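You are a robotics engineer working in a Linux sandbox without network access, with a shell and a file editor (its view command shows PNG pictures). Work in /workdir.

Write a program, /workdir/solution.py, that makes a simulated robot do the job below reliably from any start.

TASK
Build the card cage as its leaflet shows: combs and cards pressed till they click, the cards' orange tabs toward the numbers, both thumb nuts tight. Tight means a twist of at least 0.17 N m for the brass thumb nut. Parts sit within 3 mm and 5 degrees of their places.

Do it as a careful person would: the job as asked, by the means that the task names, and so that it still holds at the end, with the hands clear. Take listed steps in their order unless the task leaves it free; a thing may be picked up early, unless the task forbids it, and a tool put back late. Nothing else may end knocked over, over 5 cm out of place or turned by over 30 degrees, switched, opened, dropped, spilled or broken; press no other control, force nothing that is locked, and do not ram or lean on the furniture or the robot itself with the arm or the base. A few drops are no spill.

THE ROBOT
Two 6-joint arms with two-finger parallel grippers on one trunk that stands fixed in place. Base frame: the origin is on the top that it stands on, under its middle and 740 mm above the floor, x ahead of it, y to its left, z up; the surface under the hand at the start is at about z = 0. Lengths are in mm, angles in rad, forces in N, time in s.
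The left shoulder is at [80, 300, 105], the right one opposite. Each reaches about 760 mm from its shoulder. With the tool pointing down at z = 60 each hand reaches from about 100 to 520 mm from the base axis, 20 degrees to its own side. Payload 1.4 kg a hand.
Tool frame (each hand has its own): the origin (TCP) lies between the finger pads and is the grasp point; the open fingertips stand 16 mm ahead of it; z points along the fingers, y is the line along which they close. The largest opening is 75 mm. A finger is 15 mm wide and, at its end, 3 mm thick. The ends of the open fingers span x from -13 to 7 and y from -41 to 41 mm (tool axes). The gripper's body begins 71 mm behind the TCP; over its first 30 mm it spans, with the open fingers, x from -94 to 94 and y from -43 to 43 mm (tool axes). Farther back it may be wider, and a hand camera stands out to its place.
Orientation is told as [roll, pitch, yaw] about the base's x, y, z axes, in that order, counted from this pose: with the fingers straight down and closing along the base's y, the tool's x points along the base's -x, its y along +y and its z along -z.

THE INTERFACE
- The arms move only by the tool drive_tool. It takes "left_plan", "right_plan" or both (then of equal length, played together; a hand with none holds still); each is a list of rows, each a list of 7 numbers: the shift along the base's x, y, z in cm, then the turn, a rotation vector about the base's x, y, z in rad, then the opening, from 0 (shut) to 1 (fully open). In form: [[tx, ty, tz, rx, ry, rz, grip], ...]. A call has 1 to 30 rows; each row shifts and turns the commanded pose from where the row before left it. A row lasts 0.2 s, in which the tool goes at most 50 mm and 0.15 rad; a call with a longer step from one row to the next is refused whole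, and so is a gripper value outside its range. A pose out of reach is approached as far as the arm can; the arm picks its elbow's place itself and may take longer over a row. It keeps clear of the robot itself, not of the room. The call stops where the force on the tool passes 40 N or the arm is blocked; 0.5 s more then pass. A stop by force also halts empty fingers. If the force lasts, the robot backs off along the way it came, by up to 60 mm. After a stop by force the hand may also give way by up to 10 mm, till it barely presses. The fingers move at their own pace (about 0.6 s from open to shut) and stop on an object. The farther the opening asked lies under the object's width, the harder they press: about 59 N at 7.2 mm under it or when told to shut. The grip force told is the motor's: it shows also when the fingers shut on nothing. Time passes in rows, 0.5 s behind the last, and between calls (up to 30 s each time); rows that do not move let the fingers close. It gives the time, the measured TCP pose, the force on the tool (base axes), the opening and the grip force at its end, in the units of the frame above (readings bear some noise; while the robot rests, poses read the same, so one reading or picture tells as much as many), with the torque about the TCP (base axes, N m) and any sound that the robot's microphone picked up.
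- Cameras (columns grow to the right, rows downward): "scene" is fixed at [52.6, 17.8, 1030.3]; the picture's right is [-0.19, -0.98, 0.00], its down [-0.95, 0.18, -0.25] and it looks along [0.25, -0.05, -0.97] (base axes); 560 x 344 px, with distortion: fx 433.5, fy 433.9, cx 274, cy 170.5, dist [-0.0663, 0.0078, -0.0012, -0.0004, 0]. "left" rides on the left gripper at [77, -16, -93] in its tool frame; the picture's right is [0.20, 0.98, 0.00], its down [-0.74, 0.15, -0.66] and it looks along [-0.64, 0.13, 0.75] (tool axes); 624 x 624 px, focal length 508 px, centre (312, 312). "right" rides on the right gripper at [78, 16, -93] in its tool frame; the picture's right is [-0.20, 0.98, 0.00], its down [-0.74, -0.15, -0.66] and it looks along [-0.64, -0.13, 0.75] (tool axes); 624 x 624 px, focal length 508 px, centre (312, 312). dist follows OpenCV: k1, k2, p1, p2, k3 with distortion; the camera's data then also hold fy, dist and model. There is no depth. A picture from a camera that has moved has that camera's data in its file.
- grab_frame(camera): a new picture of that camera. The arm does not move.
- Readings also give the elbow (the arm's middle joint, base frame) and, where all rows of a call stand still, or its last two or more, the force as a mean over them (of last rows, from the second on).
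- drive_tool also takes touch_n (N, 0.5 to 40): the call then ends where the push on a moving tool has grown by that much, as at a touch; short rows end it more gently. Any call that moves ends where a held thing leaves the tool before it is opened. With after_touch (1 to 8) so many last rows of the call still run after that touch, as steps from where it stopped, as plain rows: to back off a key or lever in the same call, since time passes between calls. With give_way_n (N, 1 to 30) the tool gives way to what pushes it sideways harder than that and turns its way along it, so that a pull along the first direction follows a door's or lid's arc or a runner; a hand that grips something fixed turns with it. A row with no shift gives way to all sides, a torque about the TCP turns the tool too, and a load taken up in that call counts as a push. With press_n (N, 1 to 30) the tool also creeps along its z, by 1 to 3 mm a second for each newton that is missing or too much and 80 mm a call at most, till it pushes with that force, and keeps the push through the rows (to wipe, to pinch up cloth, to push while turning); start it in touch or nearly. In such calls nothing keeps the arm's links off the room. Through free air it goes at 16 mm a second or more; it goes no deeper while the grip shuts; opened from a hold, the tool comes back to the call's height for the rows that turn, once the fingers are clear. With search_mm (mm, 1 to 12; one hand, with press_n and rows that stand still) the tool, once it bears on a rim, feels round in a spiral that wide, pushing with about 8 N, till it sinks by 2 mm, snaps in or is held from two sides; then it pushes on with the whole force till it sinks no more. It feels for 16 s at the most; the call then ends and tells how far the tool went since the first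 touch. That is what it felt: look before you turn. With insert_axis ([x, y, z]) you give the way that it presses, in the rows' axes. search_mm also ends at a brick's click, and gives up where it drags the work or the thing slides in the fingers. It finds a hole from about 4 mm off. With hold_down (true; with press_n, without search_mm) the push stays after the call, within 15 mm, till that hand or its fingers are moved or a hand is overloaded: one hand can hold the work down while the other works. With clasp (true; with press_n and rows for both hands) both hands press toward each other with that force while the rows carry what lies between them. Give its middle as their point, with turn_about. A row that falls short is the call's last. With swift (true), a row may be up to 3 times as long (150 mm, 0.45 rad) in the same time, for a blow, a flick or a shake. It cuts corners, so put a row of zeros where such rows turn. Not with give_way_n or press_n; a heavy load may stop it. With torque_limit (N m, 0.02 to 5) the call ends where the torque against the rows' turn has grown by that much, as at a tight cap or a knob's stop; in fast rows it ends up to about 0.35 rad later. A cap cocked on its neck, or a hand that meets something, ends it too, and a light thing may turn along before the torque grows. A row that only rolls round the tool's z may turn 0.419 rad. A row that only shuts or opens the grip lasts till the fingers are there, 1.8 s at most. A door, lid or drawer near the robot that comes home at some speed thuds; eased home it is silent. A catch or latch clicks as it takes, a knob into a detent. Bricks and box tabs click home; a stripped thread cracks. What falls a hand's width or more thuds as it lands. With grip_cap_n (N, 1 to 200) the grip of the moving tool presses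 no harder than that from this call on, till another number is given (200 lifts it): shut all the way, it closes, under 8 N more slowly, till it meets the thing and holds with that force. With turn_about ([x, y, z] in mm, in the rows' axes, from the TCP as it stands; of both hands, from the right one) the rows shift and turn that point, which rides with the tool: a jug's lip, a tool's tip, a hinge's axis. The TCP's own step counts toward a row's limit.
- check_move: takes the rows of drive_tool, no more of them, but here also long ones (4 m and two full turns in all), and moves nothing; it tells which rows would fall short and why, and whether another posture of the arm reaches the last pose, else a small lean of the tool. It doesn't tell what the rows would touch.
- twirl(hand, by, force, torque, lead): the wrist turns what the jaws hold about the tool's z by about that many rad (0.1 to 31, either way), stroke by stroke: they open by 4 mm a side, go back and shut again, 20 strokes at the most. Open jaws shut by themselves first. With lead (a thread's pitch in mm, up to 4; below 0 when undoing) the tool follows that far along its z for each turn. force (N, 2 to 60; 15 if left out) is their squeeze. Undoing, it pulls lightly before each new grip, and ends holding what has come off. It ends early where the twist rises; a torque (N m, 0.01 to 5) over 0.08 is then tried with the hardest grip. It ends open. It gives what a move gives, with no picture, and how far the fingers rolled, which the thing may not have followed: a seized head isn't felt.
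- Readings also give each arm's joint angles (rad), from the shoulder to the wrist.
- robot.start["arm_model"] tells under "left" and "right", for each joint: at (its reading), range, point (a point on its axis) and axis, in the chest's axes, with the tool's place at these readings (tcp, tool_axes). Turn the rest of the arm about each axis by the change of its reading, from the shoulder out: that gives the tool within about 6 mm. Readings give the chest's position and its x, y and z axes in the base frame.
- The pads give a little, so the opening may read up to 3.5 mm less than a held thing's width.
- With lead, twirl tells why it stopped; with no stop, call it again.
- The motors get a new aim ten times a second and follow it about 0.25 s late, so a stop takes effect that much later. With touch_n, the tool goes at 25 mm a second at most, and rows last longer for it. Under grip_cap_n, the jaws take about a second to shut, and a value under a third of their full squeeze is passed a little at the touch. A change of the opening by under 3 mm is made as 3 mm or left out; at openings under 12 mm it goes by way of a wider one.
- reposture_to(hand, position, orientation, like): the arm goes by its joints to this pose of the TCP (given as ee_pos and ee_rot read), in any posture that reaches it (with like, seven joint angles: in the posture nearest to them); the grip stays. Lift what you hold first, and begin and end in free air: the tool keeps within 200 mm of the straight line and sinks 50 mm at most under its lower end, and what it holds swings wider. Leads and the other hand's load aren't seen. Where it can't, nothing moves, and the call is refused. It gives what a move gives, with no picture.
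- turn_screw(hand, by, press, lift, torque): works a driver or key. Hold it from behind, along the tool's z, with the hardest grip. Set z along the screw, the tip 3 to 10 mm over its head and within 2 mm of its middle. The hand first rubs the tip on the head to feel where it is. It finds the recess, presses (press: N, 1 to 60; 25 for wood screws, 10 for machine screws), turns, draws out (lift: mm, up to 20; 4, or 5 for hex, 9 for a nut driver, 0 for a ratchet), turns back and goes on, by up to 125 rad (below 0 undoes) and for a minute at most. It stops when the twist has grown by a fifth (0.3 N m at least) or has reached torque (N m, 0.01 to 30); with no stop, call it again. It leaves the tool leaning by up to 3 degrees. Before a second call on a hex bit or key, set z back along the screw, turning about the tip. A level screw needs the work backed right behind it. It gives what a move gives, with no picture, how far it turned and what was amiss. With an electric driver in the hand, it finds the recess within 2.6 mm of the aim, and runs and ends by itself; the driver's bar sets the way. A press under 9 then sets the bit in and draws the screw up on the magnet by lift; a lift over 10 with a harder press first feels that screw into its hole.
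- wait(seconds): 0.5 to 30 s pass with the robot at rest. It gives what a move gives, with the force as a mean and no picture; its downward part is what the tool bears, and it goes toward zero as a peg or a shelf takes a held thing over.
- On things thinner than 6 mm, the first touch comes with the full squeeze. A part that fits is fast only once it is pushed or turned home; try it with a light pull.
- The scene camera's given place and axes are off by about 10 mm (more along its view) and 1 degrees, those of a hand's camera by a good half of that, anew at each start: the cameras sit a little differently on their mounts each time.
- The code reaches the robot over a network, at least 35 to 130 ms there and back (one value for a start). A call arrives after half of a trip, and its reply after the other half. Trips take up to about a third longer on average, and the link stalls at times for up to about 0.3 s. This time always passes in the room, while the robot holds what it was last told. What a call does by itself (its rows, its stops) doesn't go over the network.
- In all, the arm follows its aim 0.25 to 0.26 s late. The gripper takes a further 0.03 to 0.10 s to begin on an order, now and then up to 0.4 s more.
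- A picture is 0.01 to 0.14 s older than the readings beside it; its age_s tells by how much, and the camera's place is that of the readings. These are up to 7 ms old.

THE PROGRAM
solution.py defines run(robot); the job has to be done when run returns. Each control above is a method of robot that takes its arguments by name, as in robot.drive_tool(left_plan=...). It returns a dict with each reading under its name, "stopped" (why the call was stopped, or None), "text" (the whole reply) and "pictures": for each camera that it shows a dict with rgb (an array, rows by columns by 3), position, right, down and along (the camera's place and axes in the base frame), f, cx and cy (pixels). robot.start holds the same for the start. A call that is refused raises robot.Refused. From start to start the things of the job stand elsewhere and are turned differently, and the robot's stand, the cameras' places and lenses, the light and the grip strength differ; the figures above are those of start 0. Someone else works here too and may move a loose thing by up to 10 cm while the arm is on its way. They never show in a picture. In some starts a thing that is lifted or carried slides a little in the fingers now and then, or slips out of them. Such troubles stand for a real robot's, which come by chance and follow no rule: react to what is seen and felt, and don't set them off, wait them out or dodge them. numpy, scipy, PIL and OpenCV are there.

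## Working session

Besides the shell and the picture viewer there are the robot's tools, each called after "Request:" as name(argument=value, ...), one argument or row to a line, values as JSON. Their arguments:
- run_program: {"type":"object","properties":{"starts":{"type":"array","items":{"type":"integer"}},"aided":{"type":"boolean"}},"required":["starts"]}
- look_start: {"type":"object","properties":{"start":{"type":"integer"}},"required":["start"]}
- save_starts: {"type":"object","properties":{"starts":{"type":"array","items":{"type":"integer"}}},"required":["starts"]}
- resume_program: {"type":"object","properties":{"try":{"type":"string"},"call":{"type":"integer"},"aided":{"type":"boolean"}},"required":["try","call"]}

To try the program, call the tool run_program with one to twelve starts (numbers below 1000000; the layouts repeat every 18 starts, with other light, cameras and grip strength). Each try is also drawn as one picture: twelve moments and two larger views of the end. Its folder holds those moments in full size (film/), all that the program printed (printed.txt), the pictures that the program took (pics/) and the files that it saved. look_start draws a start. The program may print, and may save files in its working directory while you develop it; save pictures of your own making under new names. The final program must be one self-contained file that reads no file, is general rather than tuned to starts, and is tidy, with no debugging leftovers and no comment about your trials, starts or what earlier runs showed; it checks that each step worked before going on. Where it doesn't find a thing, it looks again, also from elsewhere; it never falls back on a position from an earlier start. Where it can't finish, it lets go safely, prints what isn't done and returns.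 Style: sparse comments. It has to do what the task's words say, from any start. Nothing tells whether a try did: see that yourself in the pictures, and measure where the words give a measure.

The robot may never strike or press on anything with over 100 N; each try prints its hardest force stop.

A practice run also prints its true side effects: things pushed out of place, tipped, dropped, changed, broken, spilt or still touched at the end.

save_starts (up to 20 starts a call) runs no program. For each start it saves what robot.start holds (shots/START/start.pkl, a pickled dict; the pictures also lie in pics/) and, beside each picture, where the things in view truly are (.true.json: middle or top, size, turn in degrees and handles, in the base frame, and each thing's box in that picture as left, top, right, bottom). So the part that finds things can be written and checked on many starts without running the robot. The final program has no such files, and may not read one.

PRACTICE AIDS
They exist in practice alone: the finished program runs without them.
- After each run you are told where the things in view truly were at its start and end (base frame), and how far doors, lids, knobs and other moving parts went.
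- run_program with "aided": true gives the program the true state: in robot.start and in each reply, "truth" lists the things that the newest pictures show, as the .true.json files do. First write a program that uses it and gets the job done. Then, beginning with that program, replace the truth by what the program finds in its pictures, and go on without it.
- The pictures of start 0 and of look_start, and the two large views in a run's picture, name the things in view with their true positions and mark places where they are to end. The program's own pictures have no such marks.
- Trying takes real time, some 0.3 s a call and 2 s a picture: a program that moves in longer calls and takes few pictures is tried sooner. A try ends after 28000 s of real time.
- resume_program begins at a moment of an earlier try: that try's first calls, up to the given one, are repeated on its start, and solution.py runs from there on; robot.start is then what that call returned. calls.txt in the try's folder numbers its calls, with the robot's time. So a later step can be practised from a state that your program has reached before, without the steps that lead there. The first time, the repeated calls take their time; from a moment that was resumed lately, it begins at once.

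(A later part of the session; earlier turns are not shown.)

```bash
cd /workdir; ls; ls runs | tail -5; wc -l lib/*.py
```

```text
__pycache__
bak_lib_2029
dev
dev.txt
good_v1.py
lib
mk
old
pics
runs
shots
solution.py
start0
tmp
054_start130
054_start133
054_start134
054_start138
054_start143
   146 lib/a_base.py
    39 lib/b_colours.py
    93 lib/c_shape.py
   137 lib/d_parts.py
   172 lib/e_vision.py
   162 lib/f_find.py
   272 lib/g_arm.py
   171 lib/h_cell.py
    97 lib/i_kinds.py
   179 lib/j_survey.py
   297 lib/k_plan.py
   341 lib/l_handle.py
   238 lib/m_job.py
  2344 total
```

```bash
cd /workdir; cat lib/a_base.py lib/b_colours.py lib/c_shape.py lib/d_parts.py
```

```text
"""Builds the card cage: two combs, seven cards, two pillars, the bar and two thumb nuts."""
import collections
import contextlib
import dataclasses
import functools
import itertools
import operator

import cv2
import numpy as np
from scipy.sparse.csgraph import dijkstra
from scipy.spatial import ConvexHull, cKDTree
from scipy.spatial.transform import Rotation

PI = np.pi
UP = np.array([0., 0., 1.])
RNG = np.random.default_rng(1)
first = operator.itemgetter(0)


class Trouble(Exception):
    """A step did not work out."""


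class NoWay(Trouble):
    """No free way leads to a posture."""


# ---------------------------------------------------------------- geometry

def Rx(a):
    c, s = np.cos(a), np.sin(a)
    return np.array([[1, 0, 0], [0, c, -s], [0, s, c]])


def Ry(a):
    c, s = np.cos(a), np.sin(a)
    return np.array([[c, 0, s], [0, 1, 0], [-s, 0, c]])


def Rz(a):
    c, s = np.cos(a), np.sin(a)
    return np.array([[c, -s, 0], [s, c, 0], [0, 0, 1]])


def T(R=np.eye(3), p=(0, 0, 0)):
    M = np.eye(4)
    M[:3, :3], M[:3, 3] = R, p
    return M


def inv(M):
    return T(M[:3, :3].T, -M[:3, :3].T @ M[:3, 3])


def at(M, X):
    return np.asarray(X, float) @ M[:3, :3].T + M[:3, 3]


def moved(M, d):
    return T(M[:3, :3], M[:3, 3] + d)


def pivot(R, point):
    """A turn about a point."""
    return T(R, point - R @ point)


def rotv(w):
    return Rotation.from_rotvec(w).as_matrix()


def nudge(M, d):
    """M shifted by d[:3] and turned about its own origin by d[3:]."""
    return T(rotv(d[3:]) @ M[:3, :3], M[:3, 3] + d[:3])


def gap(A, B):
    """The nudge that takes B to A."""
    return np.r_[A[:3, 3] - B[:3, 3], Rotation.from_matrix(A[:3, :3] @ B[:3, :3].T).as_rotvec()]


def norm(v):
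    return np.linalg.norm(v, axis=-1)


def unit(v):
    return v / (norm(v)[..., None] + 1e-12)


def ramp(x, a, b):
    return np.clip((x - a) / (b - a), 0, 1)


def spread(mm, rad):
    return np.diag(np.r_[np.ones(3) * mm, np.ones(3) * rad] ** 2)


# ---------------------------------------------------------------- kinematics

SIGN = {'left': 1, 'right': -1}
DOWN = np.diag([-1., 1, -1])
FLANGE, TCP = Ry(PI / 2), np.array([166.3, 0, -44])
LOW = np.array([-2.5, -1.535, -1.1, -1.535, -1.42, -2.059])
HIGH = np.array([2.5, 2.059, 1.483, 1.535, 1.42, 2.059])


def chain(side, q):
    """The places of shoulder, elbow, forearm root and both wrist joints, and the tool's pose."""
    R = Rz(q[0])
    shoulder = np.array([60, 300 * SIGN[side], 105.]) + 20 * R[:, 0]
    R = R @ Ry(q[1])
    elbow = shoulder + 264 * R[:, 2]
    R = R @ Ry(q[2])
    root = elbow + R @ [40, 0, 60]
    wrist = root + 205 * R[:, 0]
    R = R @ Ry(q[3])
    swivel = wrist + 74 * R[:, 0]
    R = R @ Rz(q[4]) @ Rx(q[5])
    return np.array([shoulder, elbow, root, wrist, swivel]), T(R @ FLANGE, swivel + R @ TCP)


def fk(side, q):
    return chain(side, q)[1]


def ik(side, M):
    """Joint angles for a tool pose; beyond their limits where it is out of reach."""
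    R = M[:3, :3] @ FLANGE.T
    w = M[:3, 3] - R @ TCP - [60, 300 * SIGN[side], 105.]
    q1 = np.arctan2(w[1], w[0])
    Q = Rz(-q1) @ R
    pitch = np.arctan2(-Q[2, 0], Q[0, 0])
    r, z = np.hypot(w[0], w[1]) - 20 - 74 * np.cos(pitch), w[2] + 74 * np.sin(pitch)
    upper, fore, d = 264., np.hypot(245, 60), np.clip(np.hypot(r, z), 20, 516)
    q2 = np.arctan2(r, z) - np.arccos((upper ** 2 + d ** 2 - fore ** 2) / (2 * upper * d))
    q3 = PI / 2 + np.arctan2(60, 245) - np.arccos((upper ** 2 + fore ** 2 - d ** 2) / (2 * upper * fore))
    return np.array([q1, q2, q3, pitch - q2 - q3, np.arcsin(np.clip(Q[1, 0], -1, 1)), np.arctan2(-Q[1, 2], Q[1, 1])])


def leeway(q):
    """How far joint angles stay from their limits, and the wrist from the shoulder's axis."""
    out = 20 + 264 * np.sin(q[1]) + 245 * np.cos(q[1] + q[2]) + 60 * np.sin(q[1] + q[2]) + 74 * np.cos(q[1:4].sum())
    return min(np.min(q - LOW), np.min(HIGH - q), (out - 70) / 300)


# ---------------------------------------------------------------- colours

# Per colour, with the table top as grey of brightness 1: hue and its tolerance in degrees,
# then the ramps (from, to) of saturation and of brightness that rise into it and fall out of it.
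PALETTE = {
    'other': (0, 999, (-2, -1, 8, 9), (-2, -1, 8, 9)),
    'green': (143, 28, (.07, .18, 8, 9), (.03, .08, 8, 9)),
    'black': (0, 999, (-2, -1, .2, .35), (-2, -1, .45, .65)),
    'grey': (0, 999, (-2, -1, .1, .18), (.25, .42, 8, 9)),
    'cream': (45, 32, (.025, .05, .18, .28), (.2, .35, 8, 9)),
    'paper': (40, 35, (.025, .045, .16, .26), (.5, .8, 8, 9)),
    'white': (50, 45, (.012, .03, .12, .2), (.25, .42, 8, 9)),
    'brass': (44, 16, (.13, .28, 8, 9), (.08, .16, 8, 9)),
    'orange': (23, 13, (.3, .5, 8, 9), (.15, .3, 8, 9)),
    'red': (3, 14, (.25, .45, 8, 9), (.05, .12, 8, 9)),
    'yellow': (46, 13, (.2, .38, 8, 9), (.1, .2, 8, 9)),
    'blue': (225, 22, (.1, .25, 8, 9), (.06, .14, 8, 9)),
}
CODE = {name: k for k, name in enumerate(PALETTE)}
HIDDEN, NOTHING = -2, -1
GLARE = np.array([1.06, 1.02, .92])  # overexposed spots count as cream


def tone(rgb):
    """Hue, saturation and brightness."""
    r, g, b = rgb[..., 0], rgb[..., 1], rgb[..., 2]
    value = (r + g + b) / 3
    x, y = r - (g + b) / 2, (g - b) * .866
    return np.degrees(np.arctan2(y, x)), np.hypot(x, y) / (value + .05) * 2 / 3, value


def likeness(code, tones):
    hue, tolerance, *ramps = list(PALETTE.values())[code]
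    like = ramp(np.abs((tones[0] - hue + 180) % 360 - 180), tolerance * 1.2, tolerance * .7)
    for x, (a, b, c, d) in zip(tones[1:], ramps):
        like = like * ramp(x, a, b) * ramp(x, d, c)
    return like


# ---------------------------------------------------------------- shapes

def box(x, y, z):
    return np.array(list(itertools.product(x, y, z)), float)


def rod(x, y, r, z, n=24):
    turns = (np.arange(n) + .5) * 2 * PI / n
    return np.array([[x + r * np.cos(a), y + r * np.sin(a), h] for a in turns for h in z])


def hole(x, y, z, r, colour, n=10):
    """Outline points of a dark hole in a face that looks up (z above 0) or down."""
    turns = np.arange(n) * 2 * PI / n
    return [[x + r * c, y + r * s, z, -s, c, 0, 0, 0, 1 if z > 0 else -1, -c, -s, 0, CODE[colour], CODE['other']]
            for c, s in zip(np.cos(turns), np.sin(turns))]


class Shape:
    """Convex solids (corners, colour), points along their edges, and boxes that enclose them.

    A face loses its colour where the cosine of the viewing angle is below `sheen`.
    """

    def __init__(self, solids, marks=(), step=3., bulk=None, sheen=0.):
        self.solids, self.sheen = solids, sheen
        self.corners = np.vstack([V for V, _ in solids])
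        self.low, self.high = self.corners.min(0), self.corners.max(0)
        self.middle = (self.low + self.high) / 2
        self.bulk = [(T(p=(V.min(0) + V.max(0)) / 2), np.ptp(V, axis=0) / 2) for V in bulk or [self.corners]]
        self.parts, rows = [], list(marks)
        for V, colour in solids:
            hull, code = ConvexHull(V), CODE.get(colour, HIDDEN)
            self.parts.append((np.unique(hull.equations.round(5), axis=0), code, V.mean(0), norm(V - V.mean(0)).max()))
            for i, k in np.ndindex(hull.neighbors.shape if colour not in (None, 'grey') else (0, 0)):
                n1, n2 = hull.equations[[i, hull.neighbors[i, k]], :3]
                if hull.neighbors[i, k] > i and n1 @ n2 < .9995:
                    a, b = V[np.delete(hull.simplices[i], k)]
                    n = max(1, int(norm(b - a) / step))
                    rows += [[*(a + (b - a) * (m + .5) / n), *unit(b - a), *n1, *n2, code, NOTHING] for m in range(n)]
        rows = np.array(rows).reshape(-1, 14)
        self.P, self.tangent, self.n1, self.n2 = (rows[:, k:k + 3] for k in (0, 3, 6, 9))
        self.inside, self.outside = rows[:, 12].astype(int), rows[:, 13].astype(int)

    def joined(self, other, M):
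        """This shape with another one fixed to it at M."""
        shape = Shape(self.solids + [(at(M, V), colour) for V, colour in other.solids], step=4)
        shape.bulk = self.bulk + [(M @ N, half) for N, half in other.bulk]
        return shape

    def balls(self):
        """Points along the edges of the enclosing box, as balls of no radius."""
        rim = box(*[np.linspace(a, b, int((b - a) / 7) + 2) for a, b in zip(self.low, self.high)])
        rim = rim[((rim == self.low) | (rim == self.high)).sum(1) >= 2]
        return np.c_[rim, np.zeros(len(rim))]

    def skin(self):
        """Points on the faces, their normals scaled to the area that each counts for, and their colours."""
        main, rows = self.solids[0][1], []
        body = np.vstack([V for V, colour in self.solids if colour == main])
        for V, colour, n in [(body, main, 58)] + [(V, colour, 3) for V, colour in self.solids if colour != main]:
            areas = np.ptp(V, axis=0).prod() / np.ptp(V, axis=0)
            areas *= 1 if V is body else 500 / areas.sum()
            for axis, sign in itertools.product(range(3), (1, -1)):
                k = np.arange(round(n * areas[axis] / areas.sum()) + (V is body)) + .5
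                aims = V.min(0) + np.ptp(V, axis=0) * np.insert(np.c_[k / len(k), k * .618 % 1], axis, .5, 1)
                normal = sign * np.eye(3)[axis]
                eye = self.middle + 5000 * normal
                far, code = self.cast(eye, unit(aims - eye))
                rows += [[*(eye + t * unit(aim - eye)), *normal * areas[axis] / len(k), CODE[colour]]
                         for t, aim in zip(far[code == CODE[colour]], aims[code == CODE[colour]])]
        rows = np.float32(rows)
        return rows[:, :3], rows[:, 3:6], rows[:, 6].astype(int)

    def contains(self, X):
        return np.any([(X @ E[:, :3].T + E[:, 3]).max(1) < 0 for E, code, _, _ in self.parts if code != HIDDEN], 0)

    def cast(self, eye, D):
        """Distance along each ray to the first solid, and that solid's colour."""
        far, colour = np.full(len(D), np.inf), np.full(len(D), NOTHING)
        for E, code, centre, radius in self.parts:
            near = np.nonzero((centre - eye) @ (centre - eye) - (D @ (centre - eye)) ** 2 < radius ** 2)[0]
            if len(near):
                rate = D[near] @ E[:, :3].T
                t = -(E[:, :3] @ eye + E[:, 3]) / np.where(np.abs(rate) < 1e-9, 1e-9, rate)
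                enter, leave = np.where(rate < 0, t, 0).max(1), np.where(rate >= 0, t, np.inf).min(1)
                hit = (enter < leave) & (enter < far[near])
                far[near[hit]], colour[near[hit]] = enter[hit], code
        return far, colour


# The cage's frame lies on its board, with slot 1 toward +y and the numbers toward -x.
# A part's frame lies at the middle of its underside and is turned as in the finished cage.
BOARD, PITCH, PIN_X, PIN_Y, STUD_Y, STUD_TOP = 11.6, 28., 41., 101., 124., 86.
CARDS = ['red', 'black', 'green', 'green', 'blue', 'yellow', 'white']


def cage_shape():
    sockets = [box((-33.2, 25.3), (k * PITCH - 4.4, k * PITCH + 4.4), (0, 12)) for k in range(-3, 4)]
    pins = [rod(x, y, 1.6, (0, 11), 4) for x in (PIN_X, -PIN_X) for y in (PIN_Y, -PIN_Y)]
    studs, feet = ([rod(0, y, r, z, 8) for y in (STUD_Y, -STUD_Y)] for r, z in ((2.2, (0, STUD_TOP)), (6, (-6, 0))))
    board, spacer = (box((-51.8, 51.8), (-111.9, 111.9), z) for z in ((-1.06, 0), (-6, -1.06)))
    plate = box((-62, 62), (-138, 138), (-BOARD, -6))
    solids = [(board, 'green')] + [(V, 'grey') for V in [plate] + studs] + [(V, 'black') for V in [spacer] + sockets]
    return Shape(solids + [(V, None) for V in pins + feet], step=4,
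                 bulk=[plate, np.vstack([board, spacer]), np.vstack(sockets)] + pins + studs + feet)


def comb_shape():
    solids = [box((-6, 6), (-106.1, 106.1), (0, 8.1))]
    slits = [-97.3] + [k * PITCH for k in range(-3, 4)] + [97.3]
    for a, b in zip(slits, slits[1:]):
        tooth, tip = box((-6, 6), (a + 1.2, b - 1.2), (8, 31.1)), box((-6, 6), (a + 3.8, b - 3.8), [35.2])
        solids.append(np.vstack([tooth, tip]))
    holes = [mark for y in (PIN_Y, -PIN_Y) for z in (0, 8.1) for mark in hole(0, y, z, 1.9, 'cream')]
    return Shape([(V, 'cream') for V in solids], holes, 2.5)


def card_shape(colour):
    """A card. Its contacts and chips give no clean edges, but they tell which way round it lies."""
    faces = [(box((-43.7, 43.7), (-.8, .8), (7.3, 63)), colour), (box((-43.8, -34.2), (-2, 2), (55, 63.1)), 'orange')]
    contacts = box((-30, 22), (-.8, .8), (0, 7.3))
    chips = [(box(x, (-3.5, -.8), z), 'black') for x in ((-25, -7), (8, 23)) for z in ((16, 23), (29, 36))]
    shape = Shape(faces + [(contacts, 'other'), (box((-30, 30), (-3.5, -.8), (14, 44)), None)], step=2)
    shape.skin = Shape(faces + [(contacts, 'brass')] + chips).skin
    return shape


def holder_shape():
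    solids = [box((-37.7, 37.7), (-8.7, 8.7), (-5, 7))]
    solids += [box((28 * s, 37.7 * s), (-8.7, 8.7), (7, 20)) for s in (1, -1)]
    return Shape([(V, 'black') for V in solids], bulk=solids)


def bar_shape():
    V = np.vstack([box((-10, 10), (-132, 132), (0, 8.2)), box((-8, 8), (-134.1, 134.1), (0, 8.2))])
    return Shape([(V, 'red')], hole(0, STUD_Y, 8.2, 2.7, 'red') + hole(0, -STUD_Y, 8.2, 2.7, 'red'), sheen=.17)


def finger_solids():
    """The finger on the tool's +y side, its pad at y = 0."""
    levels = [box(x, y, [z]) for x, y, z in (((-6, 7.1), (-.3, 2.7), 16), ((-28.9, 7.1), (0, 7.5), -10.5),
                                             ((-51, 7.1), (2.3, 17.7), -35), ((-82, 7.1), (3, 30), -60))]
    return [(np.vstack(pair), None) for pair in zip(levels, levels[1:])]


def finger_outline(width):
    """The edges of both fingers that the hand's camera sees against the background."""
    corners = np.array([[-50.95, 2.31, -35], [-6.05, -.29, 14.98], [7.11, -.29, 16], [7.11, 2.74, 16],
                        [7.05, 7.5, -10.54], [7.1, 17.66, -35]]) + [0, width / 2, 0]
    outward = np.array([[0, -1, 0], [0, -1, 0], [0, 0, 1], [0, 1, 0], [0, 1, 0]])
    marks = [[*(a + (b - a) * (k + 1) / (n + 1)) * flip, *unit(b - a) * flip, .64, 0, -.75, *out * flip,
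              CODE['black'], CODE['other']] for flip in ([1, 1, 1], [1, -1, 1])
             for a, b, out, n in zip(corners, corners[1:], outward, (40, 5, 2, 12, 24)) for k in range(n)]
    return Shape([(box((-1, 1), (-1, 1), (-1, 1)), None)], marks)


CAGE, COMB, BAR, HOLDER = cage_shape(), comb_shape(), bar_shape(), holder_shape()
CARD = {colour: card_shape(colour) for colour in CARDS}
PILLAR = Shape([(rod(0, 0, 7.45, (0, 68.3)), 'brass')], hole(0, 0, 68.3, 2.5, 'brass'), 2)
PEG = Shape([(rod(0, 0, 12.9, (-4, 0)), 'black'), (rod(0, 0, 2, (0, 13), 4), None)],
            bulk=[box((-12, 12), (-12, 12), (-4, 0)), box((-2, 2), (-2, 2), (0, 13))])
NUT = Shape([(rod(0, 0, 12.55, (3.9, 13), 36), 'brass'), (rod(0, 0, 7.05, (0, 3.9), 18), 'brass')],
            hole(0, 0, 13, 2.6, 'brass') + hole(0, 0, 0, 2.6, 'brass'), 2)
LEAFLET = Shape([(np.vstack([box((-96, 96), (-210, 210), [0]), box([0], (-210, 210), [265])]), 'paper')], step=8)
LEAFLET.bulk = [(T(Ry(s * .348), [-s * 29, 0, 126]), np.array([20, 210, 141.])) for s in (1, -1)]
LEAFLET_FOOT = Shape([(box((-6, 6), (-210, 210), (0, 1)), 'paper')])
BOARD_TOP = Shape([(box((-52, 52), (-112, 112), (-1, 0)), 'green')])
BOUNDS = [box((-900, 600), (-900, -368.5), (-20, 1500)), box((320, 600), (-900, 1200), (-20, 1500)),
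          box((-160, 600), (485, 1200), (-20, 275))]
BENCH = Shape([(V, None) for V in BOUNDS], bulk=BOUNDS)
TRAY = Shape([(box((-45, 45), (-45, 45), (0, 22)), 'red')], step=4)
REST = Shape([(box((-16, 16), (-5, 5), (0, 9)), 'black')], step=2)
FINGER = Shape(finger_solids())
PALM = Shape([(box((-100, 8), (-50, 50), (-100, -60)), None), (box((-84, -4), (-40, 40), (-200, -100)), None)])
CAMERA = Shape([(box((50, 115), (-40, 40), (-135, -70)), None), (box((-4, 60), (-14, 14), (-135, -100)), None)])
LINK = Shape([(box((-45, 45), (-45, 45), (-45, 305)), None)])
STANDS = [box((15, 105), (y - 45, y + 45), (0, 70)) for y in (300, -300)]
STANDS += [box((20, 100), (y - 102, y + 102), (0, 4)) for y in (300, -300)]
STANDS += [box((-90, 42), (-48, 48), (0, 40)), box((-70, 15), (-28, 28), (0, 900))]
TRUNK = Shape([(V, None) for V in STANDS], bulk=STANDS)
MIRROR = np.diag([1., -1, 1, 1])


def hand_covers(tool, width):
    apart = T(p=[0, width / 2, 0])
    return [(FINGER, tool @ apart), (FINGER, tool @ MIRROR @ apart), (PALM, tool)]


def link_cover(a, b):
    along = unit(b - a)
    across = unit(np.cross(along, UP + [1e-6, 0, 0]))
    return LINK, T(np.array([across, np.cross(along, across), along]).T, a)


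def finger_balls():
    balls = []
    for z in (14.5, 11, 7, 3, -2, -8, -15, -23, -33, -45, -59):
        r = np.interp(-z, (-16, 10.5, 35, 60), (1.5, 3.8, 8.9, 15))
        back = np.interp(-z, (-16, 35, 71), (-6, -51, -94))
        balls += [[x, r, z, r] for x in np.linspace(7.1 - r, back + r, int((7 - back) / (1.6 * r + 1.5)) + 1)]
    return np.array(balls)


FINGER_BALLS = finger_balls()
HAND_BALLS = np.array([[x, y, -82, 15] for x in (-80, -56, -32, -8) for y in (-32, -11, 11, 32)]
                      + [[-44, 0, z, 34] for z in (-110, -135, -160)] + [[-78, 0, -108, 20]]
                      + [[x, 0, -122 + x / 4, 13] for x in (-5, 15, 35, 55)]
                      + [[84, y, -101, 29] for y in (14, -14)], float)


def hand_balls(width):
    finger = FINGER_BALLS + [0, width / 2, 0, 0]
    return np.vstack([finger, finger * [1, -1, 1, 1], HAND_BALLS])


class Thing:
    """Something in the room. What has to be looked for has a kind."""

    def __init__(self, name, shape, M=None, kind=None):
        self.name, self.shape, self.M, self.kind = name, shape, M, kind
        self.home, self.hemmed, self.misses, self.snags, self.tries = None, None, [], [], 0
        self.fresh = self.doubtful = self.clicked = self.done = False

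    @property
    def centre(self):
        return at(self.M, self.shape.middle)
```

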